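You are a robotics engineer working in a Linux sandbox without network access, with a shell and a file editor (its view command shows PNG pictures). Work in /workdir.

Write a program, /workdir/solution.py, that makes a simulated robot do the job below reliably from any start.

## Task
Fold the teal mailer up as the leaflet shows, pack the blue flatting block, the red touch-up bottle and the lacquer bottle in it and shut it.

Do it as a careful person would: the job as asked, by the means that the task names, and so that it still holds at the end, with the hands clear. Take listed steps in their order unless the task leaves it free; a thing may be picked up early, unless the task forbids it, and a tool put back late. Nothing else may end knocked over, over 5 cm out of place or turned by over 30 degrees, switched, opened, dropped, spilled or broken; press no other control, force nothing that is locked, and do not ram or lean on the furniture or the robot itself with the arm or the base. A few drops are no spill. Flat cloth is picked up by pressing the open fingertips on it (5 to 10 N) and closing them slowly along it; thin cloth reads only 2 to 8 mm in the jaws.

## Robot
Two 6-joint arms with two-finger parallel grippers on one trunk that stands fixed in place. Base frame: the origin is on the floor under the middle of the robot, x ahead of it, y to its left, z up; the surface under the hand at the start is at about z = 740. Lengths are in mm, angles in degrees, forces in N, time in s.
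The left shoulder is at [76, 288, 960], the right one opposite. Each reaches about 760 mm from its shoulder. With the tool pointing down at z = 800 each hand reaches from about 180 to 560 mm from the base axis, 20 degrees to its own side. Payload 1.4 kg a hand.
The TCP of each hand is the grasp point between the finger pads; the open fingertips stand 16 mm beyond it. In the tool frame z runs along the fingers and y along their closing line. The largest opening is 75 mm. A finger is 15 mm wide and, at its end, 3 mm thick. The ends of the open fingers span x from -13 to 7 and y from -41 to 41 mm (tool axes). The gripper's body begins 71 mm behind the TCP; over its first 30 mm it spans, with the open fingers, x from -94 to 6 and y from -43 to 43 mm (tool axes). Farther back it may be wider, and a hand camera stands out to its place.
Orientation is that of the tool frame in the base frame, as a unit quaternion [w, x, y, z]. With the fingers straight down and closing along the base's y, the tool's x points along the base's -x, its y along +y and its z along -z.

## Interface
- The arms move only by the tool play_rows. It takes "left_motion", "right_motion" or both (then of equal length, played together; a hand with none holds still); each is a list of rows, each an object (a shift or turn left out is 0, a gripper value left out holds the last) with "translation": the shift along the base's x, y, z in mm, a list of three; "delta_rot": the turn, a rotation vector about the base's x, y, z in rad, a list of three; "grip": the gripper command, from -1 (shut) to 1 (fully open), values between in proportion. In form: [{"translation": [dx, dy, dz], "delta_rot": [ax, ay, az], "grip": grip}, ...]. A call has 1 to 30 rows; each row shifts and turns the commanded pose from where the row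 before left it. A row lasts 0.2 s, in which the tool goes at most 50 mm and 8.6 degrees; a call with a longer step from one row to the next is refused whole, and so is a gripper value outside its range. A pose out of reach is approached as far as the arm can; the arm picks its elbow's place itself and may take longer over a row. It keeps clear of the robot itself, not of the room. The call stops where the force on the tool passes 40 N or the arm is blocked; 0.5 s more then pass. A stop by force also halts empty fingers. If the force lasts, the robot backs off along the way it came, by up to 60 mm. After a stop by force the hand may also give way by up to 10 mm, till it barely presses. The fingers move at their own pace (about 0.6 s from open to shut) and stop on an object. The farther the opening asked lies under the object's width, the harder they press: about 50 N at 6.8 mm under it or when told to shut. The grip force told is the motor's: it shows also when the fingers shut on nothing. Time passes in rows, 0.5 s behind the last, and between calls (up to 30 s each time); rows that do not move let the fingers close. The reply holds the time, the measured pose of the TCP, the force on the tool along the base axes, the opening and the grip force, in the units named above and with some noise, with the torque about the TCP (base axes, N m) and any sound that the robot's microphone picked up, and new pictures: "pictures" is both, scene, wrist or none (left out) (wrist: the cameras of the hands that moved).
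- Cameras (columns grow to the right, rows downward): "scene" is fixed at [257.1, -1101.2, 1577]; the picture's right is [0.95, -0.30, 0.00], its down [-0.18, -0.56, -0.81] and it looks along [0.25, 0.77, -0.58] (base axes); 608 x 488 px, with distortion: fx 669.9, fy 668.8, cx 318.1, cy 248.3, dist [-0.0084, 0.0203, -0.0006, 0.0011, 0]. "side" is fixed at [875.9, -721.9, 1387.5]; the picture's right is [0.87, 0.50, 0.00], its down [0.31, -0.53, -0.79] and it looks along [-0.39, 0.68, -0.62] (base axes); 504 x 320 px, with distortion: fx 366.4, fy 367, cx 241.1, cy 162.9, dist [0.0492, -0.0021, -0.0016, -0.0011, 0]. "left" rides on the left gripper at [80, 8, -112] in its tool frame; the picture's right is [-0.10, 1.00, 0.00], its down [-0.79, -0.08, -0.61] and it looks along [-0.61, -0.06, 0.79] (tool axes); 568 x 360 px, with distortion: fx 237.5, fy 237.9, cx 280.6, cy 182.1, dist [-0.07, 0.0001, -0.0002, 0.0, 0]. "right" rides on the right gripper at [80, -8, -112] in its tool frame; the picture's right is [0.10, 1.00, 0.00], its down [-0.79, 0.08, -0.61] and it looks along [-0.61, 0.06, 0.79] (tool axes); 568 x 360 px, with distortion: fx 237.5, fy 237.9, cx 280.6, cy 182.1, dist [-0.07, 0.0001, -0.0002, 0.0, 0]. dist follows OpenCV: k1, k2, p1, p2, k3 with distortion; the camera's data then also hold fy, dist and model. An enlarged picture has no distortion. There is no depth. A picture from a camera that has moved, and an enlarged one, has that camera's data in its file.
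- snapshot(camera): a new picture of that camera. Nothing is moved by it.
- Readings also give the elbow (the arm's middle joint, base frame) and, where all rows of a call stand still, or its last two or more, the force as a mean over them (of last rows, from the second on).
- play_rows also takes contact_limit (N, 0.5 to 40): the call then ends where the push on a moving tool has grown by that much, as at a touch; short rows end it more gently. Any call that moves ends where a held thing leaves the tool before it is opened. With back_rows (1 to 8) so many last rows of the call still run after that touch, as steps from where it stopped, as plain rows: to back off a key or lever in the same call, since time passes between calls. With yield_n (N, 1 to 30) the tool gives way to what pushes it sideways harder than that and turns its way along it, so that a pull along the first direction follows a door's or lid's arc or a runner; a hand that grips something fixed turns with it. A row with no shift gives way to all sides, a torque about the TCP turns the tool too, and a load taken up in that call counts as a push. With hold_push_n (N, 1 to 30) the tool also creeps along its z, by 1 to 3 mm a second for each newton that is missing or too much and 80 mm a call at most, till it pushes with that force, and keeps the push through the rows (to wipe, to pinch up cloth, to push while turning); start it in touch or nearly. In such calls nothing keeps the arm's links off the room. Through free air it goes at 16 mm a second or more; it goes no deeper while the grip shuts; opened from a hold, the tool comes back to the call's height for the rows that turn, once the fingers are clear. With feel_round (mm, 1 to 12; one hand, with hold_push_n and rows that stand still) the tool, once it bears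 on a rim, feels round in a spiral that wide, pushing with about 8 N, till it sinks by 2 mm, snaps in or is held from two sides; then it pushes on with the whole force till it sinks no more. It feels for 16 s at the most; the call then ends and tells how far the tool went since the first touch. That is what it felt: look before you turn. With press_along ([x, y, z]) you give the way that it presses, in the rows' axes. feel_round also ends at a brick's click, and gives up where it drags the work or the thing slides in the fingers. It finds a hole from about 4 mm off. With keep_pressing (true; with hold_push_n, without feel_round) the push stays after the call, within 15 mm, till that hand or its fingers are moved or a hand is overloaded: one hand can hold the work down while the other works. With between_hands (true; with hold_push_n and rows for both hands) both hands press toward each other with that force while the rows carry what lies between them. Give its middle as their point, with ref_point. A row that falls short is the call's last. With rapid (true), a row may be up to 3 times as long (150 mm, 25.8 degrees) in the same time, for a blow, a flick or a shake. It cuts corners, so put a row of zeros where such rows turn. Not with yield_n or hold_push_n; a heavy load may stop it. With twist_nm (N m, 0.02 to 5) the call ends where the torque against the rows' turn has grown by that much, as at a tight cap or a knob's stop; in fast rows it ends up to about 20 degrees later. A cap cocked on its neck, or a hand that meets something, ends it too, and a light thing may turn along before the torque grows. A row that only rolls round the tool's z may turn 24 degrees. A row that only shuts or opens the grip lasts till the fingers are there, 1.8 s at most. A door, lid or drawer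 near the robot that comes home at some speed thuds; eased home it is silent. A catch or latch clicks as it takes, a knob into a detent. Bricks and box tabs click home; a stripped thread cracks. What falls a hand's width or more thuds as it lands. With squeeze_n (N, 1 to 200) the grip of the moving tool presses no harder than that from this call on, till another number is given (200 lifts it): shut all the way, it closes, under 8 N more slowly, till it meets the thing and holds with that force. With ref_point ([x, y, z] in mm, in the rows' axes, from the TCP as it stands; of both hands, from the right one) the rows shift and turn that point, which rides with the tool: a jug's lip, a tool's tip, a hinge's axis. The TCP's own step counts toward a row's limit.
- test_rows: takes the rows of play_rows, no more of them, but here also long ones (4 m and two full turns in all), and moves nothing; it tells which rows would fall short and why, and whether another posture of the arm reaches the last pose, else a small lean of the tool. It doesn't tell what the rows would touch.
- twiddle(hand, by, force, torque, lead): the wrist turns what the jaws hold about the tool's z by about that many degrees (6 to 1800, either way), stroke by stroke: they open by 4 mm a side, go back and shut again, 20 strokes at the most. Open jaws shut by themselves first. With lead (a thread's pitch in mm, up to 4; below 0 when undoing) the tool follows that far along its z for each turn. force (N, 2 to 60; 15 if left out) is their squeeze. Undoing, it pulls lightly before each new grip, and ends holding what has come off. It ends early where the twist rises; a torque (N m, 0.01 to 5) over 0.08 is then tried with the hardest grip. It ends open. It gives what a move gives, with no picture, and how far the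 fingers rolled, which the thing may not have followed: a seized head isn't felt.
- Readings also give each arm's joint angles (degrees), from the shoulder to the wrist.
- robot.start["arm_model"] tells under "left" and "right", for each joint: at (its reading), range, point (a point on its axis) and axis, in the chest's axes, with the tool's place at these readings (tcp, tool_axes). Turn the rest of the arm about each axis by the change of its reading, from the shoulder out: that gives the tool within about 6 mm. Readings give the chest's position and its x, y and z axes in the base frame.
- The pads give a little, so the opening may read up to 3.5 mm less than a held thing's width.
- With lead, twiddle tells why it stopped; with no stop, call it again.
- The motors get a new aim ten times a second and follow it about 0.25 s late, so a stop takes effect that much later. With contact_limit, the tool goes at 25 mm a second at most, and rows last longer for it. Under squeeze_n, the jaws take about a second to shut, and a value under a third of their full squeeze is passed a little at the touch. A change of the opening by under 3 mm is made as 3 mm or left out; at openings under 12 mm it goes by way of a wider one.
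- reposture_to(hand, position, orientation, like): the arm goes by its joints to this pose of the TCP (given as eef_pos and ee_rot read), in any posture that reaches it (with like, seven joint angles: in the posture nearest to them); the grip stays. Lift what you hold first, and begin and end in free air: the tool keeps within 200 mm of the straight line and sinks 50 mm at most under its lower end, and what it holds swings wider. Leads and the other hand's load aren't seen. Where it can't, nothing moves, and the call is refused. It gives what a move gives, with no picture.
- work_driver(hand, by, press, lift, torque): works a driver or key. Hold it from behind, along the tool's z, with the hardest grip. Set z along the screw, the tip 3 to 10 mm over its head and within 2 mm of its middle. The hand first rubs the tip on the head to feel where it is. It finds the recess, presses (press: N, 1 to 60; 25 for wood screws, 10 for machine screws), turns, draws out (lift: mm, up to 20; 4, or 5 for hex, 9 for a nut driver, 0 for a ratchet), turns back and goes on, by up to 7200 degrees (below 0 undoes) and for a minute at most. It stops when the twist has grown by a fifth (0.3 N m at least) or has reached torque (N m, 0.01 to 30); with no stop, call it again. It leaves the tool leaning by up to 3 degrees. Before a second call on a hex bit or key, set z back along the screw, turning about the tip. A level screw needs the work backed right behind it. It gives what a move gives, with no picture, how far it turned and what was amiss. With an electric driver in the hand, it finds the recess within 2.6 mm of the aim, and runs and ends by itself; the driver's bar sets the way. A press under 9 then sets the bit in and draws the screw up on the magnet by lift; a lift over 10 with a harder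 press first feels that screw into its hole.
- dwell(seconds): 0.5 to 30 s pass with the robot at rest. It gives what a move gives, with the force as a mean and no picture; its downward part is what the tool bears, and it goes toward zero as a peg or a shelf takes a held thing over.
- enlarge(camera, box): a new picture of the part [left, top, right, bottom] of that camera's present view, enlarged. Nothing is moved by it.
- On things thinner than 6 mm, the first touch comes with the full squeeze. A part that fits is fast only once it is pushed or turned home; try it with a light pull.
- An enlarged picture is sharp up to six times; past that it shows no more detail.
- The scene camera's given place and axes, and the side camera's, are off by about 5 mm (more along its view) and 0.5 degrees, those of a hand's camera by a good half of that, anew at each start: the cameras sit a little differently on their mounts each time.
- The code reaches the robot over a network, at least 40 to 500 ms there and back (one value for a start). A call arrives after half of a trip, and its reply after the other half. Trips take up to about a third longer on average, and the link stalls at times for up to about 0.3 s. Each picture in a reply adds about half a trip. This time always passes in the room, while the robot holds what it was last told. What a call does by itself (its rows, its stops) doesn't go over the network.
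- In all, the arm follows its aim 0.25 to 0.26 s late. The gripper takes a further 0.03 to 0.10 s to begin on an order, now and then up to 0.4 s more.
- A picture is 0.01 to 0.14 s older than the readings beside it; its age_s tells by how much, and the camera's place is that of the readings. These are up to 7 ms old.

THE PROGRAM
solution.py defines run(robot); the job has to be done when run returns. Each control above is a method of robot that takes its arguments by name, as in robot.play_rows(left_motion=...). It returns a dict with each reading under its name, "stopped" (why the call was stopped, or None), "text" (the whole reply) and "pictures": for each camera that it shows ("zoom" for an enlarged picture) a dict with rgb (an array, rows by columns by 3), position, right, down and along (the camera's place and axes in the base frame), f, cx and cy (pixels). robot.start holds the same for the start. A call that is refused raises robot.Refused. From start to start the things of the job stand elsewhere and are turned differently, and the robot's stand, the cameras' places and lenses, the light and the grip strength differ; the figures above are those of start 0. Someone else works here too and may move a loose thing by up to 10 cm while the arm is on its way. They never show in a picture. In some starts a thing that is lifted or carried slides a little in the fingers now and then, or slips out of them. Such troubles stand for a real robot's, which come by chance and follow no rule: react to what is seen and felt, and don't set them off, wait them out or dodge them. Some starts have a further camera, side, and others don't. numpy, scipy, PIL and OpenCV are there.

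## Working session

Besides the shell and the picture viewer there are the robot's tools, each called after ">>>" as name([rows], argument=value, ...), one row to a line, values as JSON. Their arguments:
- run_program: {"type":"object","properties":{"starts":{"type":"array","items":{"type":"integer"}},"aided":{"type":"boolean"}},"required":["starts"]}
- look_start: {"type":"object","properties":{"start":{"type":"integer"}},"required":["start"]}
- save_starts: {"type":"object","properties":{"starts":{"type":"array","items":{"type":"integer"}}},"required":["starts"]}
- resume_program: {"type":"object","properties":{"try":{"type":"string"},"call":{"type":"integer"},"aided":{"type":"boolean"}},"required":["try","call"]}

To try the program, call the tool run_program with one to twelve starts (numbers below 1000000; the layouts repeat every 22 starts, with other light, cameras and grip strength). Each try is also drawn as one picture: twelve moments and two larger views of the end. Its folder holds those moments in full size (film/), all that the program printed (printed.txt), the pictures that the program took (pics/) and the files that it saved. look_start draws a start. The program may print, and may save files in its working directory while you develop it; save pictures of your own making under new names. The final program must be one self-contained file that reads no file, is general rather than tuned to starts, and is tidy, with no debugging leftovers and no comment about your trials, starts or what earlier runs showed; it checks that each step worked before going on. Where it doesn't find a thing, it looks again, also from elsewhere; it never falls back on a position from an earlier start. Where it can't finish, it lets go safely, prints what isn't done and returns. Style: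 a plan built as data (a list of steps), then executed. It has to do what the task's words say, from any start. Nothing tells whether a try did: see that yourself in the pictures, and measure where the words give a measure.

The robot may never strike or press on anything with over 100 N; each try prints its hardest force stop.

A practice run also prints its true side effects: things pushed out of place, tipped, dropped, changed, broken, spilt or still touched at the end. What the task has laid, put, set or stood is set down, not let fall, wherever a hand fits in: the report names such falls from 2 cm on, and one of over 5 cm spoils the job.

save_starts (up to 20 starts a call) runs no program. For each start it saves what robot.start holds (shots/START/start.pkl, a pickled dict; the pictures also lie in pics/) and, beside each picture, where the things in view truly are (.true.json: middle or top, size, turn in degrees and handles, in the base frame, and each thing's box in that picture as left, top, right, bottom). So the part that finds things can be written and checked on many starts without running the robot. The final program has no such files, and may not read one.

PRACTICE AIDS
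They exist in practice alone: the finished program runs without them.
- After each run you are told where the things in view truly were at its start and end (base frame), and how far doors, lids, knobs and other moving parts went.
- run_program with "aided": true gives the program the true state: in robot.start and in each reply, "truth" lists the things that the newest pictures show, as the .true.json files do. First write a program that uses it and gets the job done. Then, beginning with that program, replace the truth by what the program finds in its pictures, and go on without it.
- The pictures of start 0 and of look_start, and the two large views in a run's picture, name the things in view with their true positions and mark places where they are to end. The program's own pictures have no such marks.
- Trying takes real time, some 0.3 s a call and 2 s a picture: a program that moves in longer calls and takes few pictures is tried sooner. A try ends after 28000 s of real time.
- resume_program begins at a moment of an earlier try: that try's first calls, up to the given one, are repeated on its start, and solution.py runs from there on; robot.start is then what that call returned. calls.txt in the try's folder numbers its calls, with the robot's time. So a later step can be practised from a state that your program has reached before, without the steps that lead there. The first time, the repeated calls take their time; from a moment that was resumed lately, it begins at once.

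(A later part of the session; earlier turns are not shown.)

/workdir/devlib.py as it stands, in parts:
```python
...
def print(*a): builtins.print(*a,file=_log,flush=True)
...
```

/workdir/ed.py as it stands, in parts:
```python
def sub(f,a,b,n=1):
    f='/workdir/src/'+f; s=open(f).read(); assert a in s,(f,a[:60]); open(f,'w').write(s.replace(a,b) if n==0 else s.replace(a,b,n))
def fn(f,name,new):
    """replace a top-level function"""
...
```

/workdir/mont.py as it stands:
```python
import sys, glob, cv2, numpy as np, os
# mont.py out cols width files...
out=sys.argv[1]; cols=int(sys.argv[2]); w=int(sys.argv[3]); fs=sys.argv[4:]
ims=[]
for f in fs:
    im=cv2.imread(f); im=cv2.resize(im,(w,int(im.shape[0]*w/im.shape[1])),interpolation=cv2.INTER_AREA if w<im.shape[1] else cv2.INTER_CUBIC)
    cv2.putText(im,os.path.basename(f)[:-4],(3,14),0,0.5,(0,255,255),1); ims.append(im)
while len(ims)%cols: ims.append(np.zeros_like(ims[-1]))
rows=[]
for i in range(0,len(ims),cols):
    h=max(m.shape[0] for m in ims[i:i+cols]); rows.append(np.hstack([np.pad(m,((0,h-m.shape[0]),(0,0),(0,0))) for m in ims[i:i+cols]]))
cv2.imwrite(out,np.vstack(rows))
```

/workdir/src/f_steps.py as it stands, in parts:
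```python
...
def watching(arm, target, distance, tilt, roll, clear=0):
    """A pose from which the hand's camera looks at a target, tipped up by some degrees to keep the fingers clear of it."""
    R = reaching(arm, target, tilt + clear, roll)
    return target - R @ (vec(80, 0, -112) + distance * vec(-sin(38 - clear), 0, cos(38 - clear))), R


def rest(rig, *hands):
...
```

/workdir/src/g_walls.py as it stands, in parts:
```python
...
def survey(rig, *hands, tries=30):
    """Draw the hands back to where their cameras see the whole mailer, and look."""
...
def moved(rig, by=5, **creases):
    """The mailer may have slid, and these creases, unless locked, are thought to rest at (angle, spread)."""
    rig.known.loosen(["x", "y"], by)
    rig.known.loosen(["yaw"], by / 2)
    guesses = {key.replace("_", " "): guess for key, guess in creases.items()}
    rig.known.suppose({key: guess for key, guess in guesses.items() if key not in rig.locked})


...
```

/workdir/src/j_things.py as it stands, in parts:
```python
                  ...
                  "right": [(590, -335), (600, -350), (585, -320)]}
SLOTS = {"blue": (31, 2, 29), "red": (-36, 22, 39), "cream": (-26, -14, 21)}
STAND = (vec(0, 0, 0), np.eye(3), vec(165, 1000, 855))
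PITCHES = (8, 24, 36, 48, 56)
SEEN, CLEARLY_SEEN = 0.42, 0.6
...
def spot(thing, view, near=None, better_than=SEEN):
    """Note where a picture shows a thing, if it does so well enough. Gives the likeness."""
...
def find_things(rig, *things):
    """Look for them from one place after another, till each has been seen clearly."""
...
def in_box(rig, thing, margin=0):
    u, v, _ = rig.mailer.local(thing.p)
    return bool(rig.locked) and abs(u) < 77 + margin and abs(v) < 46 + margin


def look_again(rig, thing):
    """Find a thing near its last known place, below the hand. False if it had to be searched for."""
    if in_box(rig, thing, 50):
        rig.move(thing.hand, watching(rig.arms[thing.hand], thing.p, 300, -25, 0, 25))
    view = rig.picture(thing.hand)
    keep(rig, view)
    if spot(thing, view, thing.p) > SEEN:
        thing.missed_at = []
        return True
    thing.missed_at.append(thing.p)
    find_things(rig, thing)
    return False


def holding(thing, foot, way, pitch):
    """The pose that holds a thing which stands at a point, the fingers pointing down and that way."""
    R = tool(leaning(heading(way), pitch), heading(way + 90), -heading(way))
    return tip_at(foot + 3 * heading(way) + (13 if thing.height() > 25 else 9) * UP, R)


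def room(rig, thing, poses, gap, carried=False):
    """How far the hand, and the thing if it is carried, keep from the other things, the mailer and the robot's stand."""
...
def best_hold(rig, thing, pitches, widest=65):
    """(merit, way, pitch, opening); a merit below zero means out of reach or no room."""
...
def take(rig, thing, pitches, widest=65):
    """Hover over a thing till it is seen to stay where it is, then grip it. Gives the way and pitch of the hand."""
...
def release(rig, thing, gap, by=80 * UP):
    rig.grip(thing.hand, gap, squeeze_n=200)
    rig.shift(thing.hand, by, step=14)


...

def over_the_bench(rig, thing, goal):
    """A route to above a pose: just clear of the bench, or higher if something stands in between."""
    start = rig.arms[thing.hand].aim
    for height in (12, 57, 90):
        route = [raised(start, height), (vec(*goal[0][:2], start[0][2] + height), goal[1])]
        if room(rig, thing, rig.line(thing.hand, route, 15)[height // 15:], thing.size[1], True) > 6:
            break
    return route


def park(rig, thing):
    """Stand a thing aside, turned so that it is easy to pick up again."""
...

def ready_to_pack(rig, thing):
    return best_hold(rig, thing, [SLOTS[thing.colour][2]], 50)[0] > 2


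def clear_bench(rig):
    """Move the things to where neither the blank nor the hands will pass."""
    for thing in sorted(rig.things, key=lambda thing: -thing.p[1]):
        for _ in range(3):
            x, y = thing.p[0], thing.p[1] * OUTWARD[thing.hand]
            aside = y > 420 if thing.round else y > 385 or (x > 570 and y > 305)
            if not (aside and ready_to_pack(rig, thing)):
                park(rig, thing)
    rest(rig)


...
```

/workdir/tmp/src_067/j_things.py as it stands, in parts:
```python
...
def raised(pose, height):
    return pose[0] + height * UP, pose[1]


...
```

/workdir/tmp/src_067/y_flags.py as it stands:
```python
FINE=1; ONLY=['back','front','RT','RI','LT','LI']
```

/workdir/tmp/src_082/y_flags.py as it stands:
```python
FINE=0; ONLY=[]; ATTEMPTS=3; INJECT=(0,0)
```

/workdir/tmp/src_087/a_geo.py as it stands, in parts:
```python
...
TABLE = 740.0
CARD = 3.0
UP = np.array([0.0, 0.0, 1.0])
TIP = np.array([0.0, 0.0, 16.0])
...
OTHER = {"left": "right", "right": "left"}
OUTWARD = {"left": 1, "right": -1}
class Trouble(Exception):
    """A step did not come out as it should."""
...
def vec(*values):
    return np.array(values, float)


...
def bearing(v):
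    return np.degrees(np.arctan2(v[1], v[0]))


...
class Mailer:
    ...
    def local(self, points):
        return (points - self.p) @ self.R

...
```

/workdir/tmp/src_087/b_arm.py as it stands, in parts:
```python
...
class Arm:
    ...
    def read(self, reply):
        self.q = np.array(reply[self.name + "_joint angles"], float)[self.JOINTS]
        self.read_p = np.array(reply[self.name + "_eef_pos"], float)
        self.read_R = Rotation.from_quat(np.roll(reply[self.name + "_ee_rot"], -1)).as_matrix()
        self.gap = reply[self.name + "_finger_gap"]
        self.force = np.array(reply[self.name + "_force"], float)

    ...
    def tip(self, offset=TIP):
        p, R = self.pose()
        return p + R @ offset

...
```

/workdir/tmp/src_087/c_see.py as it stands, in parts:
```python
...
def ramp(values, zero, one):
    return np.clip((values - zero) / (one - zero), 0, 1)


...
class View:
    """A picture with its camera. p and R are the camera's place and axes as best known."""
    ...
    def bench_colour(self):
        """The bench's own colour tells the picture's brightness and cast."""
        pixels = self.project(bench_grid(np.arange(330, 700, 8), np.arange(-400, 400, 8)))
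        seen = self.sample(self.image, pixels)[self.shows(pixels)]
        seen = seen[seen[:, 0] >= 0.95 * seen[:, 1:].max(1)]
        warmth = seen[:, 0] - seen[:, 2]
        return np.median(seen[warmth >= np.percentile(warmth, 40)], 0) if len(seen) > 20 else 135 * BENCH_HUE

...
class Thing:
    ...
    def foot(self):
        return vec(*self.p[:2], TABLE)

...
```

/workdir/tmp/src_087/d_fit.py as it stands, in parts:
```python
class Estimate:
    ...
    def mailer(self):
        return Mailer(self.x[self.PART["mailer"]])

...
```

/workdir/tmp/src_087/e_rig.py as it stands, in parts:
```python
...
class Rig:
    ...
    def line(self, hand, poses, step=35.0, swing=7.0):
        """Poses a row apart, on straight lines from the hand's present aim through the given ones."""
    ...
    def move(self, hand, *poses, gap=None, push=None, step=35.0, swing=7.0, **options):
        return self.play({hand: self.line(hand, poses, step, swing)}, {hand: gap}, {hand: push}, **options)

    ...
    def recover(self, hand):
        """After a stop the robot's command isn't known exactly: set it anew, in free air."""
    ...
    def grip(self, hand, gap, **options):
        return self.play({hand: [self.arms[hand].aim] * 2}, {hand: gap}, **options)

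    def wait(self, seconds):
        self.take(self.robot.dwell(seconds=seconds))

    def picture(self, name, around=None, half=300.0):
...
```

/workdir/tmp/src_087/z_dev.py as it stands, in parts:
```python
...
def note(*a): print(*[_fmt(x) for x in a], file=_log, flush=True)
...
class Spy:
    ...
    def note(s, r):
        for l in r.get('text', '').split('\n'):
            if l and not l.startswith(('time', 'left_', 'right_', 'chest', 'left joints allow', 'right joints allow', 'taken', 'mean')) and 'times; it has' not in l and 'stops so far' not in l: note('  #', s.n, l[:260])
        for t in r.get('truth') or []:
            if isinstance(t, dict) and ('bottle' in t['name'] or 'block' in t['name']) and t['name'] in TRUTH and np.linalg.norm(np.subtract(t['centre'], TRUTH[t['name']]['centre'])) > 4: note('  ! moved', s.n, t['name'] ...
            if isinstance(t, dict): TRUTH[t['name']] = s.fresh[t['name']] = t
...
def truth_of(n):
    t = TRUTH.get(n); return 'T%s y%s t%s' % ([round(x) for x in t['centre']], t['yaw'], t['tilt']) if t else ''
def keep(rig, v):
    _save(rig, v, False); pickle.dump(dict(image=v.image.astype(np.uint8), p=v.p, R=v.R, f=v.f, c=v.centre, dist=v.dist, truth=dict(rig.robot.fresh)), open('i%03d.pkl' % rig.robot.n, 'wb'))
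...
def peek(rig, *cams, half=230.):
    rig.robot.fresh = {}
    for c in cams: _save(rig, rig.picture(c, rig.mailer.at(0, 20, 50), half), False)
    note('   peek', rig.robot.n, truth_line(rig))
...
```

```bash
cd /workdir; cat > tmp/e1.py <<'E'
exec(open('/workdir/ed.py').read())
sub('j_things.py','''SLOTS = {"blue": (31, 2, 29), "red": (-36, 22, 39), "cream": (-26, -14, 21)}''',
'''# places in the box as u, v and the hand's pitch
SLOTS = {"blue": (31, 2, 29), "red": (-36, 22, 39), "cream": (-26, -14, 21)}
SPARE_SLOTS = [(-36, 22, 39), (-44, -12, 21), (36, 22, 39), (40, -12, 21), (0, 22, 39), (0, -12, 21)]''')
fn('j_things.py','look_again','''
def look_again(rig, thing):
    """Find a thing near its last known place, below the hand. False if it had to be searched for."""
    if in_box(rig, thing, 50):
        above = rig.mailer.at(rig.mailer.local(thing.p)[0], -35, 25)
        rig.move(thing.hand, watching(rig.arms[thing.hand], above, 300, -20, 0, 25))
    view = rig.picture(thing.hand)
    keep(rig, view)
    if spot(thing, view, thing.p) > SEEN:
        thing.missed_at = []
        return True
    thing.missed_at.append(thing.p)
    find_things(rig, thing)
    return False
''')
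fn('j_things.py','over_the_bench','''
def beside_box(rig, hand):
    return rig.mailer.at(-185 * OUTWARD[hand], -25)


def over_the_bench(rig, thing, goal):
    """A route to above a pose: just clear of the bench, or higher, or round the lid if something stands in between."""
    start = rig.arms[thing.hand].aim
    beside = (start[0] + beside_box(rig, thing.hand) - thing.foot(), start[1])
    choices = []
    for height, way in [(12, []), (57, []), (90, [])] + [(88, [beside])] * bool(rig.locked):
        route = [raised(pose, height) for pose in (start, *way, (vec(*goal[0][:2], start[0][2]), goal[1]))]
        clear = room(rig, thing, rig.line(thing.hand, route, 15)[height // 15:], thing.size[1], True)
        choices.append((min(clear, 6) - height / 100, route))
    return max(choices, key=lambda choice: choice[0])[1]
''')
fn('j_things.py','pack','''
def free_slot(rig, thing):
    """Its own place in the box, or a spare one if a thing that slipped leaves no room there for it and the fingers."""
    def clearance(slot):
        points = np.array([rig.mailer.at(slot[0] + u, slot[1], 20) for u in (0, -22, 22)])
        apart = [np.linalg.norm((np.abs((points - other.p) @ other.R) - other.size / 2).clip(0), axis=1) - (16, 1, 1)
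                 for other in rig.things if other is not thing]
        return min(1, np.min(apart))

    return max([SLOTS[thing.colour]] + SPARE_SLOTS * thing.round, key=clearance)


def lies_well(rig, thing):
    """Whether it is in the box, clear of where the lid's wings and tuck flap go."""
    u, v, _ = rig.mailer.local(thing.p)
    half_u, half_v, _ = np.abs(rig.mailer.R.T @ thing.R) @ thing.size / 2 if thing.height() < 40 else thing.size / 2
    return in_box(rig, thing) and abs(u) + half_u < 69 and v - half_v > -35


def pack(rig, colour):
    thing = next(thing for thing in rig.things if thing.colour == colour)
    hand, (u, v, pitch) = thing.hand, free_slot(rig, thing)
    rest(rig, OTHER[hand])
    for _ in range(6):
        if lies_well(rig, thing) or in_box(rig, thing) and best_hold(rig, thing, PITCHES)[0] < 0:
            return
        if in_box(rig, thing) or not ready_to_pack(rig, thing, pitch):
            park(rig, thing)
            continue
        width = thing.width(take(rig, thing, [pitch], 50)[0])
        m = rig.mailer

        def at(foot):
            return holding(thing, foot, bearing(m.v), pitch)

        beside = beside_box(rig, hand)
        route = over_the_bench(rig, thing, at(beside)) + [at(beside + 86 * UP), at(m.at(u, v - 22, 86)), at(m.at(u, v, 72))]
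        if carry(rig, thing, route, at(m.at(u, v, CARD))):
            release(rig, thing, width + 7, 85 * UP - 10 * m.v)
            peek(rig, hand), note(truth_of(thing.name), truth_of("teal mailer"))
            rig.move(hand, at(beside - 15 * m.v + 110 * UP))
            moved(rig, 4)
            survey(rig, hand)
            return
        rest(rig, hand)
        moved(rig, 8)
        survey(rig, hand)
    raise Trouble(f"the {thing.name} kept slipping")
''')
fn('j_things.py','ready_to_pack','''
def ready_to_pack(rig, thing, pitch):
    return best_hold(rig, thing, [pitch], 50)[0] > 2
''')
sub('j_things.py','if not (aside and ready_to_pack(rig, thing)):','if not (aside and ready_to_pack(rig, thing, SLOTS[thing.colour][2])):')
E
python tmp/e1.py; cat >> src/z_dev.py <<'E'

# forced slips for practice: DROP = {colour: [(u, v, w), ...]}
_carry = carry
def carry(rig, thing, route, goal):
    if rig.locked and DROP.get(thing.colour) and abs(rig.mailer.local(goal[0])[0]) < 77:
        u, v, w = DROP[thing.colour].pop(0); m = rig.mailer
        p = goal[0] + m.at(u, v, w) - vec(*(goal[0] + goal[1] @ TIP)[:2], TABLE)
        rig.move(thing.hand, *route[:-2], (vec(p[0], p[1], route[-1][0][2] + 14), goal[1]), (p, goal[1]), step=25)
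        width = rig.arms[thing.hand].gap; rig.grip(thing.hand, width + 10); rig.wait(1); note('DROPPED', truth_of(thing.name))
        thing.p = vec(*rig.arms[thing.hand].tip()[:2], thing.p[2])
        release(rig, thing, min(75, width + 12), max(0, TABLE + 120 - rig.arms[thing.hand].tip()[2]) * UP); rig.recover(thing.hand); look_again(rig, thing)
        return False
    return _carry(rig, thing, route, goal)
E
echo "FINE=0; ONLY=[]; ATTEMPTS=3; DROP={'red':[(-56,-10,70)],'cream':[(-20,-20,72)]}" > src/y_flags.py; ./mk.sh 15 087 12 | grep 17
```

```text
runs/087_start17/log.txt:== step 12 pack the blue flatting block call 495
```

>>> resume_program(try="087_start17", call=495, aided=true)

```text
start 17: the program ran to its end; ended at 1007 s after 137 calls; force stops 0; side effects: none; picture: runs/089_start17/film.png
truly, at the start (base frame, mm): teal mailer middle [546.0, 104.0, 741.0], turned 108.0 degrees; blue flatting block middle [310.0, -202.0, 750.0], turned -135.0 degrees; teal mailer inside top [542.0, 102.0, 743.0], turned 108.0 degrees; red touch-up bottle middle [277.0, 453.0, 760.0], turned -65.0 degrees; lacquer bottle middle [477.0, 384.0, 760.0], turned -81.0 degrees; teal mailer tuck flap middle [320.0, 31.0, 741.0], turned to -0.0 degrees (shut 90.0, open 0.0); teal mailer lid middle [392.0, 54.0, 741.0], turned to -0.0 degrees (shut 90.0, open 0.0); teal mailer left lid wing middle [423.0, -39.0, 741.0], turned to 0.0 degrees (shut 90.0, open 0.0); teal mailer right lid wing middle [363.0, 148.0, 741.0], turned to 0.0 degrees (shut 90.0, open 0.0); teal mailer right inner wall middle [488.0, 284.0, 741.0], turned to -0.0 degrees (shut 90.0, open 0.0); teal mailer back wall middle [468.0, 79.0, 741.0], turned to -0.0 degrees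 (shut 90.0, open 0.0); teal mailer right back ear middle [438.0, 178.0, 741.0], turned to 0.0 degrees (shut 90.0, open 0.0); teal mailer right wall top middle [499.0, 251.0, 741.0], turned to -0.0 degrees (shut 90.0, open 0.0); teal mailer left back ear middle [502.0, -20.0, 741.0], turned to 0.0 degrees (shut 90.0, open 0.0); teal mailer right outer wall middle [510.0, 216.0, 741.0], turned to -0.0 degrees (shut 90.0, open 0.0); teal mailer left outer wall middle [582.0, -9.0, 741.0], turned to -0.0 degrees (shut 90.0, open 0.0)
truly, at the end (base frame, mm): teal mailer middle [390.0, -13.0, 741.0], turned -93.0 degrees; blue flatting block middle [391.0, -43.0, 753.0], turned 179.0 degrees; teal mailer inside top [394.0, -14.0, 743.0], turned -93.0 degrees; red touch-up bottle middle [386.0, 48.0, 763.0], turned -143.0 degrees; lacquer bottle middle [367.0, 9.0, 763.0], turned -95.0 degrees; teal mailer right lid wing middle [437.0, -114.0, 853.0], turned to -1.3 degrees (shut 90.0, open 0.0); teal mailer right wall top middle [386.0, -96.0, 807.0], turned to 90.1 degrees (shut 90.0, open 0.0); teal mailer right outer wall middle [385.0, -99.0, 774.0], turned to 89.6 degrees (shut 90.0, open 0.0); teal mailer right inner wall middle [386.0, -92.0, 775.0], turned to 89.3 degrees (shut 90.0, open 0.0); teal mailer left lid wing middle [447.0, 82.0, 853.0], turned to 0.7 degrees (shut 90.0, open 0.0); teal mailer left wall top middle [394.0, 69.0, 806.0], turned to 90.9 degrees (shut 90.0, open 0.0); teal mailer left outer wall middle [395.0, 73.0, 774.0], turned to 89.6 degrees (shut 90.0, open 0.0); teal mailer left inner wall middle [394.0, 65.0, 775.0], turned to 88.5 degrees (shut 90.0, open 0.0); teal mailer tuck flap middle [445.0, -16.0, 930.0], turned to 0.7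 degrees (shut 90.0, open 0.0); teal mailer left back ear middle [422.0, 68.0, 773.0], turned to 89.4 degrees (shut 90.0, open 0.0); teal mailer lid middle [442.0, -16.0, 854.0], turned to -1.5 degrees (shut 90.0, open 0.0)
truly, parts that move: teal mailer tuck flap turns from 90 (shut) to 0 (open) degrees: -0 at the start, -0 to 0.7 on the way, 0.7 at the end; teal mailer lid turns from 90 (shut) to 0 (open) degrees: -0 at the start, -5.5 to 0.3 on the way, -1.5 at the end; teal mailer left lid wing turns from 90 (shut) to 0 (open) degrees: 0 at the start, 0 to 0.7 on the way, 0.7 at the end; teal mailer right lid wing turns from 90 (shut) to 0 (open) degrees: 0 at the start, -1.3 to 0 on the way, -1.3 at the end; teal mailer right inner wall turns from 90 (shut) to 0 (open) degrees: -0 at the start, -0 to 89.3 on the way, 89.3 at the end; teal mailer back wall turns from 90 (shut) to 0 (open) degrees: -0 at the start, -0 to 89.4 on the way, 89.2 at the end; teal mailer right back ear turns from 90 (shut) to 0 (open) degrees: 0 at the start, 0 to 89.5 on the way, 89.5 at the end; teal mailer right wall top turns from 90 (shut) to 0 (open) degrees: -0 at the start, -0 to 90.2 on the way, 90.1 at the end
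Could not pack the lacquer bottle: the left hand cannot get at the lacquer bottle
Could not pack the lacquer bottle: the left hand cannot get at the lacquer bottle
Could not pack the lacquer bottle: the left hand cannot get at the lacquer bottle
```

```bash
cd /workdir; grep -v "! moved" runs/089_start17/log.txt | sed 's/front=90.*RI=90 |//' | cut -c1-150 | head -40; ls runs/089_start17/v*left.jpg | head -8
```

```text
== step 12 pack the blue flatting block call 495
-- pack [blue] 495
spot blue right 0.84 [ 587.1 -318.5 750. ] -2.0 True T[577, -307, 750] y179.0 t0
gap 37.5 [ 589.2 -319.1 747. ] -2.0 29 13.9
peek 512 [390.0, -13.0, 741.0] y-93.0 t0 back=89 front=90 LI=88 LO=90 LT=91 RI=89 RO=90 RT=90
T[391, -43, 753] y179.0 t0 T[390, -13, 741] y-93.0 t0
look 516 [0.76 0.60] [408.2 -14.8 740. -0. -0. -94.5]  true [390.0, -13.0, 741.0] y-93.0 t0 back=89 front=90 LI=88 LT=91 RI=89 RO=90 RT=90
== step 13 pack the red touch-up bottle call 516
-- pack [red] 516
spot red left 0.83 [289.1 455.1 760. ] 0.00 True T[277, 453, 760] y-65.0 t0
gap 30.9 [289.8 458. 751.8] 74.1 39 12.6
DROPPED T[386, 48, 763] y-143.0 t0
spot red left 0.46 [392.2 38. 756. ] 7.0 False T[386, 48, 763] y-143.0 t0
look 534 [0.74 0.01] [402.9 -19.1 740. -0. -0. -93.7]  true [390.0, -13.0, 741.0] y-93.0 t0 back=89 front=90 LBE=89 LI=88 LO=90 LT=91 RT=90
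== step 14 pack the lacquer bottle call 534
-- pack [cream] 534
spot cream left 0.66 [488.6 442.6 760. ] 0.00 True T[473, 442, 760] y-73.0 t0
gap 30.9 [491.4 443.5 751.7] 18.4 39 13.6
DROPPED T[367, 9, 763] y-95.0 t0
spot cream left 0.27 [394.5 18.4 756. ] -111.0 False T[367, 9, 763] y-95.0 t0
spot cream left 0.53 [646.8 224.7 760. ] 0.00 True T[367, 9, 763] y-95.0 t0
spot cream left 0.24 [ 360.6 -142.9 756. ] -86.0 False T[367, 9, 763] y-95.0 t0
spot cream left 0.24 [501.9 34.9 756. ] -97.0 False T[367, 9, 763] y-95.0 t0
spot cream left 0.30 [775.6 264.9 756. ] 17.0 False T[367, 9, 763] y-95.0 t0
spot cream left 0.39 [376.8 8.8 756. ] -34.0 False T[367, 9, 763] y-95.0 t0
spot cream left 0.37 [693.1 92.6 756. ] -37.0 False T[367, 9, 763] y-95.0 t0
look 565 [0.84 0.01] [403.8 -19.6 740. -0. -0. -93.6]  true [390.0, -13.0, 741.0] y-93.0 t0 back=89 front=90 LBE=89 LI=88 LO=90 LT=91 RT=90
spot cream left 0.41 [652.5 299.1 756. ] 23.0 False T[367, 9, 763] y-95.0 t0
spot cream left 0.24 [498.4 40.8 756. ] -98.0 False T[367, 9, 763] y-95.0 t0
spot cream left 0.22 [ 361.7 -144.4 756. ] -86.0 False T[367, 9, 763] y-95.0 t0
spot cream left 0.23 [504.4 31.4 756. ] -97.0 False T[367, 9, 763] y-95.0 t0
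spot cream left 0.33 [793. 258.1 756. ] 15.0 False T[367, 9, 763] y-95.0 t0
spot cream left 0.42 [330.7 90.7 756. ] -53.0 False T[367, 9, 763] y-95.0 t0
spot cream left 0.39 [689. 93. 756.] -36.0 False T[367, 9, 763] y-95.0 t0
spot cream left 0.28 [396.8 14.1 756. ] -120.0 False T[367, 9, 763] y-95.0 t0
spot cream left 0.55 [674.5 184.2 756. ] 22.0 False T[367, 9, 763] y-95.0 t0
spot cream left 0.23 [ 361.8 -145.2 756. ] -88.0 False T[367, 9, 763] y-95.0 t0
spot cream left 0.24 [506. 32.5 756. ] -97.0 False T[367, 9, 763] y-95.0 t0
spot cream left 0.30 [685.5 263.3 760. ] 0.00 True T[367, 9, 763] y-95.0 t0
spot cream left 0.49 [385.6 24.5 756. ] -17.0 False T[367, 9, 763] y-95.0 t0
runs/089_start17/v519_left.jpg
runs/089_start17/v530_left.jpg
runs/089_start17/v534_left.jpg
runs/089_start17/v537_left.jpg
runs/089_start17/v548_left.jpg
runs/089_start17/v565_left.jpg
runs/089_start17/v567_left.jpg
runs/089_start17/v583_left.jpg
```

```bash
cd /workdir; r=runs/089_start17; python mont.py m.jpg 3 568 $r/v530_left.jpg $r/v548_left.jpg $r/v534_scene.jpg; ls $r/i*.pkl | head -5
```

```text
runs/089_start17/i498.pkl
runs/089_start17/i519.pkl
runs/089_start17/i530.pkl
runs/089_start17/i537.pkl
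runs/089_start17/i548.pkl
```

View /workdir/m.jpg

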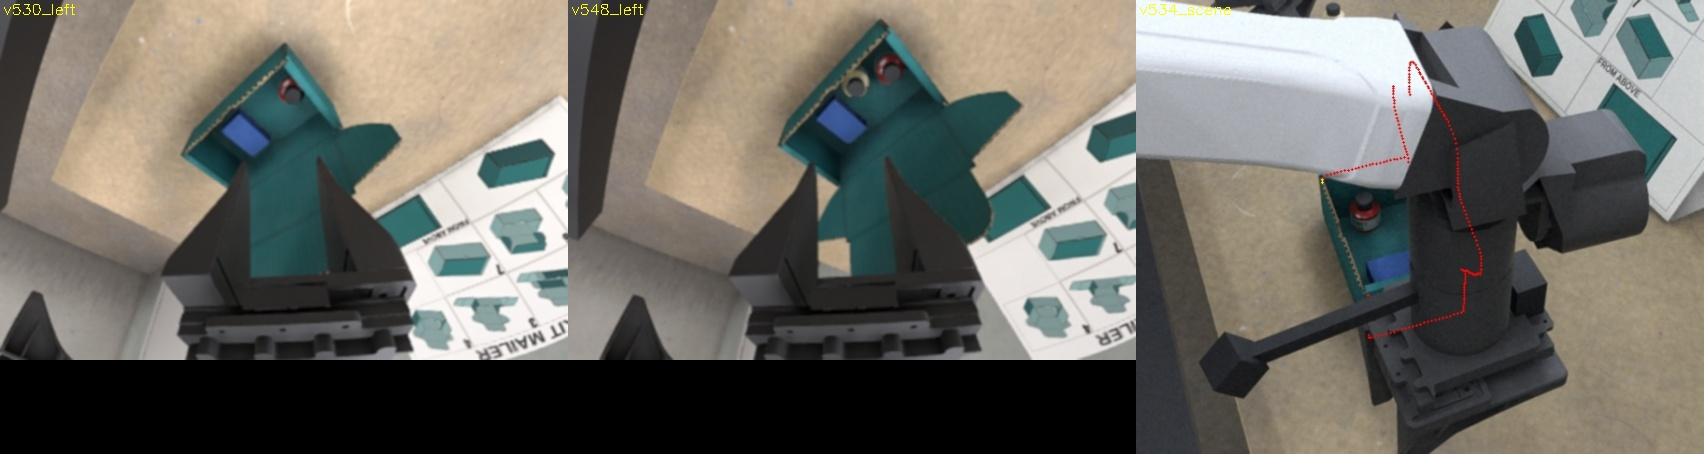

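```bash
cd /workdir; cat > tmp/l1.py <<'E'
import pickle,sys,glob
src=''.join(open(f).read() for f in sorted(glob.glob('/workdir/src/[a-k]_*.py'))); exec(src)
def load(f):
    d=pickle.load(open(f,'rb')); R=d['R']
    return View('left',dict(rgb=d['image'],position=d['p'],right=R[:,0],down=R[:,1],along=R[:,2],f=d['f'][0],fy=d['f'][1],cx=d['c'][0],cy=d['c'][1],dist=d['dist'])),d
if __name__=='__main__':
    v,d=load('/workdir/runs/089_start17/i548.pkl')
    s=np.s_[30:150,240:360]
    L=[v.image[s][...,::-1]]+[np.dstack([255*x[s]]*3) for x in (v.colours['black'],v.colours['cream'],v.colours['red'],v.colours['bench'],ramp(v.teal,0.1,0))]
    cv2.imwrite('/workdir/m.jpg',cv2.resize(np.hstack(L).clip(0,255).astype(np.uint8),None,fx=2.2,fy=2.2,interpolation=cv2.INTER_CUBIC))
    np.set_printoptions(precision=2,suppress=True,linewidth=200)
    b=v.bench_colour(); print(b)
    for y,x in ((86,288),(75,286),(82,279),(82,298),(73,323),(62,320),(70,311)): print(v.image[y,x],np.log((v.image[y,x]+8)/(b+8)),v.teal[y,x])
E
python tmp/l1.py
```

```text
[187.27 166.2  139.56]
[70.66 71.06 75.01] [-0.91 -0.79 -0.58] 0.0029950659
[103.99  98.31  76.78] [-0.56 -0.49 -0.55] -0.08434199
[76.67 74.55 61.25] [-0.84 -0.75 -0.76] -0.060586512
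[157.02 150.19 125.51] [-0.17 -0.1  -0.1 ] -0.06857143
[62.22 63.24 66.84] [-1.02 -0.89 -0.68] 0.005558374
[59.49 30.13 31.68] [-1.06 -1.52 -1.31] -0.16098209
[118.86  80.65  82.73] [-0.43 -0.68 -0.49] -0.1104223
```

View /workdir/m.jpg

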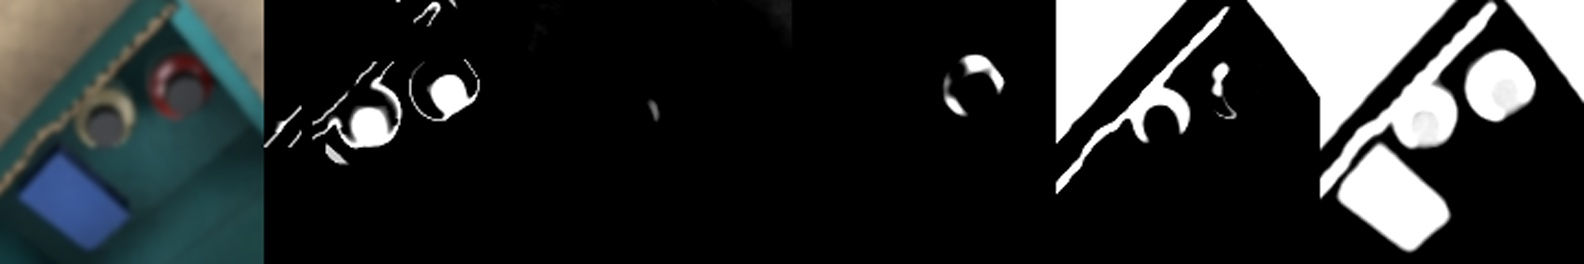

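```bash
cd /workdir; wc -l src/*.py; cat src/y_flags.py; cat mk.sh; ls runs | tail -5
```

```text
   176 src/a_geo.py
   114 src/b_arm.py
   279 src/c_see.py
   220 src/d_fit.py
   136 src/e_rig.py
   302 src/f_steps.py
   249 src/g_walls.py
   114 src/h_sides.py
   170 src/i_lid.py
   270 src/j_things.py
    65 src/k_plan.py
     1 src/y_flags.py
   116 src/z_dev.py
  2212 total
FINE=0; ONLY=[]; ATTEMPTS=3; DROP={'red':[(-56,-10,70)],'cream':[(-20,-20,72)]}
#!/bin/bash
# mk.sh [last] [run step]
cd /workdir; { cat src/[a-z]_*.py; echo "LAST=${1:-None}"; if [ -n "$2" ]; then echo "RESUME=('$2',$3)"; else echo "RESUME=None"; fi; } > solution.py
python -m pyflakes solution.py 2>/dev/null | head; python -c "import ast;ast.parse(open('solution.py').read())"
[ -n "$2" ] && grep "== \(step\|end\) $3 " runs/$2*/log.txt; true
087_start26
087_start30
087_start5
088_start17
089_start17
```

```bash
cd /workdir; cat src/j_things.py
```

```text
# ---------------------------------------------------------------- the things to pack
LOOKOUTS = [(470, 300), (520, 110), (400, 450), (640, 300), (330, 170), (480, -60)]
WAITING_PLACES = {"left": [(x, y) for x in range(330, 571, 40) for y in (440, 490, 540)],
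                  "right": [(590, -335), (600, -350), (585, -320)]}
# places in the box as u, v and the hand's pitch
SLOTS = {"blue": (31, 2, 29), "red": (-36, 22, 39), "cream": (-26, -14, 21)}
SPARE_SLOTS = [(-36, 22, 39), (-44, -12, 21), (36, 22, 39), (40, -12, 21), (0, 22, 39), (0, -12, 21)]
STAND = (vec(0, 0, 0), np.eye(3), vec(165, 1000, 855))
PITCHES = (8, 24, 36, 48, 56)
SEEN, CLEARLY_SEEN = 0.42, 0.6


def look_out(rig, hand, x, y):
    """A picture of the bench round a point on the hand's own side, from high up."""
    arm, point = rig.arms[hand], vec(x, y * OUTWARD[hand], TABLE)
    poses = [watching(arm, point, distance, tilt, 0) for tilt in (0, 12) for distance in (400, 450, 350)]
    rig.move(hand, next((pose for pose in poses if arm.inverse(*pose)[1] > 8), rest_pose(hand)), gap=75)
    return rig.picture(hand)


def spot(thing, view, near=None, better_than=SEEN):
    """Note where a picture shows a thing, if it does so well enough. Gives the likeness."""
    likeness, p, R = thing.match(view, near)
    note("  spot", thing.colour, view.name, likeness, p, R is not None and bearing(R[:, 0]), R is not None and R[2, 2] > 0.9, truth_of(thing.name))
    if likeness > better_than:
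        thing.p, thing.R = p, R
    return likeness


def find_things(rig, *things):
    """Look for them from one place after another, till each has been seen clearly."""
    best = dict.fromkeys(things or rig.things, SEEN)
    for hand in {thing.hand: None for thing in best}:
        for x, y in LOOKOUTS:
            unclear = [thing for thing in best if thing.hand == hand and best[thing] < CLEARLY_SEEN]
            if unclear:
                view = look_out(rig, hand, x, y)
                best.update({thing: max(best[thing], spot(thing, view, better_than=best[thing])) for thing in unclear})
        rest(rig, hand)
    for thing, likeness in best.items():
        if likeness == SEEN:
            raise Trouble(f"the {thing.name} is nowhere to be seen")


def in_box(rig, thing, margin=0):
    u, v, _ = rig.mailer.local(thing.p)
    return bool(rig.locked) and abs(u) < 77 + margin and abs(v) < 46 + margin


def look_again(rig, thing):
    """Find a thing near its last known place, below the hand. False if it had to be searched for."""
    if in_box(rig, thing, 50):
        above = rig.mailer.at(rig.mailer.local(thing.p)[0], -35, 25)
        rig.move(thing.hand, watching(rig.arms[thing.hand], above, 300, -20, 0, 25))
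    view = rig.picture(thing.hand)
    keep(rig, view)
    if spot(thing, view, thing.p) > SEEN:
        thing.missed_at = []
        return True
    thing.missed_at.append(thing.p)
    find_things(rig, thing)
    return False


def holding(thing, foot, way, pitch):
    """The pose that holds a thing which stands at a point, the fingers pointing down and that way."""
    R = tool(leaning(heading(way), pitch), heading(way + 90), -heading(way))
    return tip_at(foot + 3 * heading(way) + (13 if thing.height() > 25 else 9) * UP, R)


def room(rig, thing, poses, gap, carried=False):
    """How far the hand, and the thing if it is carried, keep from the other things, the mailer and the robot's stand."""
    balls = [(80, 0, -112, 24), (-44, 0, -150, 42)] + [(0, 0, 8, thing.size.max() / 2)] * carried
    balls += [(x, side * (gap / 2 + 1 + 20 * s), 16 - 87 * s, 3) for s in np.linspace(0, 1, 12) for side in (-1, 1)
              for x in np.linspace(3, -6 - 51 * s - 34 * s * s, 4)]
    balls = np.array(balls)
    middles = np.array([p + balls[:, :3] @ R.T for p, R in poses])
    solids = [STAND] + [(other.p, other.R, other.size / 2) for other in rig.things if other is not thing]
    for name, (R, p) in rig.mailer.frames().items():
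        low, high = PANELS[name][3].min(0), PANELS[name][3].max(0)
        if abs(R[2, 2]) < 0.8:
            solids.append((p + R @ vec(*(low + high), CARD) / 2, R, vec(*(high - low), CARD) / 2))
    beyond = np.array([np.abs((middles - p) @ R) - half for p, R, half in solids])
    return (np.linalg.norm(beyond.clip(0), axis=3) + beyond.max(3).clip(None, 0) - balls[:, 3]).min()


def best_hold(rig, thing, pitches, widest=65):
    """(merit, way, pitch, opening); a merit below zero means out of reach or no room."""
    arm = rig.arms[thing.hand]
    out = bearing(thing.p - arm.base)
    if thing.round and thing.R[2, 2] > 0.9:
        ways = [*(out + np.arange(-60, 61, 20)), *(rig.mailer["yaw"] + vec(0, 90, 180))]
    else:
        ways = [bearing(sign * axis) for axis in thing.R.T[2 * thing.round:] if abs(axis[2]) < 0.5 for sign in (-1, 1)]
    choices = [(-99, out, pitches[0], 75)]
    for way in ways:
        width = thing.width(way)
        for pitch in pitches if width < widest else ():
            poses = [raised(holding(thing, thing.foot(), way, pitch), height) for height in (0, 25, 50, 70)]
            reach = min(arm.inverse(*poses[0])[1], arm.inverse(*poses[-1])[1]) - 5
            for gap, bonus in ((min(75, width + 26), 4), (width + 12, 0)):
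                merit = min(reach, room(rig, thing, poses, gap), 10 + bonus - 5 * (width > 50))
                choices.append((merit - (merit > 5) * (abs(wrap(way - out)) + abs(pitch - 24)) / 40, way, pitch, gap))
    return max(choices)


def take(rig, thing, pitches, widest=65):
    """Hover over a thing till it is seen to stay where it is, then grip it. Gives the way and pitch of the hand."""
    hand, arm = thing.hand, rig.arms[thing.hand]
    for _ in range(8):
        merit, way, pitch, gap = best_hold(rig, thing, pitches, widest)
        if merit < -4:
            raise Trouble(f"the {hand} hand cannot get at the {thing.name}")
        before = thing.p
        rig.move(hand, raised(holding(thing, thing.foot(), way, pitch), 75), gap=gap, squeeze_n=200)
        rig.recover(hand)
        if not look_again(rig, thing):
            continue
        merit, new_way, pitch, gap = best_hold(rig, thing, [pitch], widest)
        if np.linalg.norm(thing.p - before) > 12 or merit < -4:
            continue
        pose, width = holding(thing, thing.foot(), new_way, pitch), thing.width(new_way)
        rig.move(hand, raised(pose, 72), gap=gap)
        settle(rig, hand, pose[0], (1, 1, 0), np.zeros(3), within=3)
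        if rig.move(hand, raised(pose, 8), step=12):
            settle(rig, hand, pose[0], offset=np.zeros(3))
            rig.grip(hand, 0, squeeze_n=25)
            note("  gap", arm.gap, arm.tip(), new_way, pitch, merit)
            if width - 6 < arm.gap < width + 4:
                return new_way, pitch
        release(rig, thing, gap)
    raise Trouble(f"the {hand} hand kept missing the {thing.name}")


def release(rig, thing, gap, by=80 * UP):
    rig.grip(thing.hand, gap, squeeze_n=200)
    rig.shift(thing.hand, by, step=14)


def carry(rig, thing, route, goal):
    """Take a held thing along a route and set it down. False if it slipped out or had to be put back."""
    hand, arm = thing.hand, rig.arms[thing.hand]
    start, width = arm.pose(), arm.gap

    def held():
        return arm.gap > width - 7 and "left the tool" not in (rig.stopped or "")

    if rig.move(hand, *route, step=25) and held():
        settle(rig, hand, route[-1][0], (1, 1, 0), np.zeros(3))
        if held() and rig.move(hand, raised(goal, 8), step=10):
            settle(rig, hand, raised(goal, 4)[0], offset=np.zeros(3))
            rig.shift(hand, -6 * UP, step=3)
    if held() and np.linalg.norm(arm.pose()[0] - goal[0]) < 15:
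        thing.p, thing.R = goal[0] + goal[1] @ start[1].T @ (thing.p - start[0]), goal[1] @ start[1].T @ thing.R
        return True
    note("  SLIP", arm.gap, arm.tip(), rig.stopped)
    if held():
        rig.shift(hand, (start[0][2] + 95 - arm.pose()[0][2]) * UP, step=15)
        rig.recover(hand)
        rig.move(hand, raised(start, 95), start, step=12)
    else:
        thing.p = vec(*arm.tip()[:2], thing.p[2])
    release(rig, thing, min(75, width + 12), max(0, TABLE + 120 - arm.tip()[2]) * UP)
    rig.recover(hand)
    look_again(rig, thing)
    return False


def beside_box(rig, hand):
    return rig.mailer.at(-185 * OUTWARD[hand], -25)


def over_the_bench(rig, thing, goal):
    """A route to above a pose: just clear of the bench, or higher, or round the lid if something stands in between."""
    start = rig.arms[thing.hand].aim
    beside = (start[0] + beside_box(rig, thing.hand) - thing.foot(), start[1])
    choices = []
    for height, way in [(12, []), (57, []), (90, [])] + [(88, [beside])] * bool(rig.locked):
        route = [raised(pose, height) for pose in (start, *way, (vec(*goal[0][:2], start[0][2]), goal[1]))]
        clear = room(rig, thing, rig.line(thing.hand, route, 15)[height // 15:], thing.size[1], True)
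        choices.append((min(clear, 6) - height / 100, route))
    return max(choices, key=lambda choice: choice[0])[1]


def park(rig, thing):
    """Stand a thing aside, turned so that it is easy to pick up again."""
    hand, arm = thing.hand, rig.arms[thing.hand]
    places = np.array([vec(x, y, TABLE) for x, y in WAITING_PLACES[hand] if x > rig.edge + 70])
    others = np.array([other.p for other in rig.things if other is not thing])
    clear = np.minimum(off_the_blank(*rig.mailer.local(places).T[:2]) - 55, np.linalg.norm(places[:, None] - others, axis=2).min(1) - 105)
    foot = places[(np.linalg.norm(places - thing.p, axis=1) + np.abs(places[:, 1]) - 20 * clear.clip(None, 0)).argmin()]
    if clear.max() < -25:
        return
    rest(rig, OTHER[hand])
    way, pitch = take(rig, thing, PITCHES)
    width, out = thing.width(way), bearing(foot - arm.base)
    ways = [out - 65, out + 65, out - 45, out + 45] * int(width > 50) + [out]
    goals = [holding(thing, foot, way, pitch) for way in ways]
    goal = next((goal for goal in goals if arm.inverse(*raised(goal, 70))[1] > 8), goals[-1])
    if carry(rig, thing, over_the_bench(rig, thing, goal), goal):
        release(rig, thing, min(75, width + 22))
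        note("  parked", thing.p)
        look_again(rig, thing)


def ready_to_pack(rig, thing, pitch):
    return best_hold(rig, thing, [pitch], 50)[0] > 2


def clear_bench(rig):
    """Move the things to where neither the blank nor the hands will pass."""
    for thing in sorted(rig.things, key=lambda thing: -thing.p[1]):
        for _ in range(3):
            x, y = thing.p[0], thing.p[1] * OUTWARD[thing.hand]
            aside = y > 420 if thing.round else y > 385 or (x > 570 and y > 305)
            if not (aside and ready_to_pack(rig, thing, SLOTS[thing.colour][2])):
                park(rig, thing)
    rest(rig)


def free_slot(rig, thing):
    """Its own place in the box, or a spare one if a thing that slipped leaves no room there for it and the fingers."""
    def clearance(slot):
        points = np.array([rig.mailer.at(slot[0] + u, slot[1], 20) for u in (0, -22, 22)])
        apart = [np.linalg.norm((np.abs((points - other.p) @ other.R) - other.size / 2).clip(0), axis=1) - (16, 1, 1)
                 for other in rig.things if other is not thing]
        return min(1, np.min(apart))

    return max([SLOTS[thing.colour]] + SPARE_SLOTS * thing.round, key=clearance)


def lies_well(rig, thing):
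    """Whether it is in the box, clear of where the lid's wings and tuck flap go."""
    u, v, _ = rig.mailer.local(thing.p)
    half_u, half_v, _ = np.abs(rig.mailer.R.T @ thing.R) @ thing.size / 2 if thing.height() < 40 else thing.size / 2
    return in_box(rig, thing) and abs(u) + half_u < 69 and v - half_v > -35


def pack(rig, colour):
    thing = next(thing for thing in rig.things if thing.colour == colour)
    hand, (u, v, pitch) = thing.hand, free_slot(rig, thing)
    rest(rig, OTHER[hand])
    for _ in range(6):
        if lies_well(rig, thing) or in_box(rig, thing) and best_hold(rig, thing, PITCHES)[0] < 0:
            return
        if in_box(rig, thing) or not ready_to_pack(rig, thing, pitch):
            park(rig, thing)
            continue
        width = thing.width(take(rig, thing, [pitch], 50)[0])
        m = rig.mailer

        def at(foot):
            return holding(thing, foot, bearing(m.v), pitch)

        beside = beside_box(rig, hand)
        route = over_the_bench(rig, thing, at(beside)) + [at(beside + 86 * UP), at(m.at(u, v - 22, 86)), at(m.at(u, v, 72))]
        if carry(rig, thing, route, at(m.at(u, v, CARD))):
            release(rig, thing, width + 7, 85 * UP - 10 * m.v)
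            peek(rig, hand), note(truth_of(thing.name), truth_of("teal mailer"))
            rig.move(hand, at(beside - 15 * m.v + 110 * UP))
            moved(rig, 4)
            survey(rig, hand)
            return
        rest(rig, hand)
        moved(rig, 8)
        survey(rig, hand)
    raise Trouble(f"the {thing.name} kept slipping")
```

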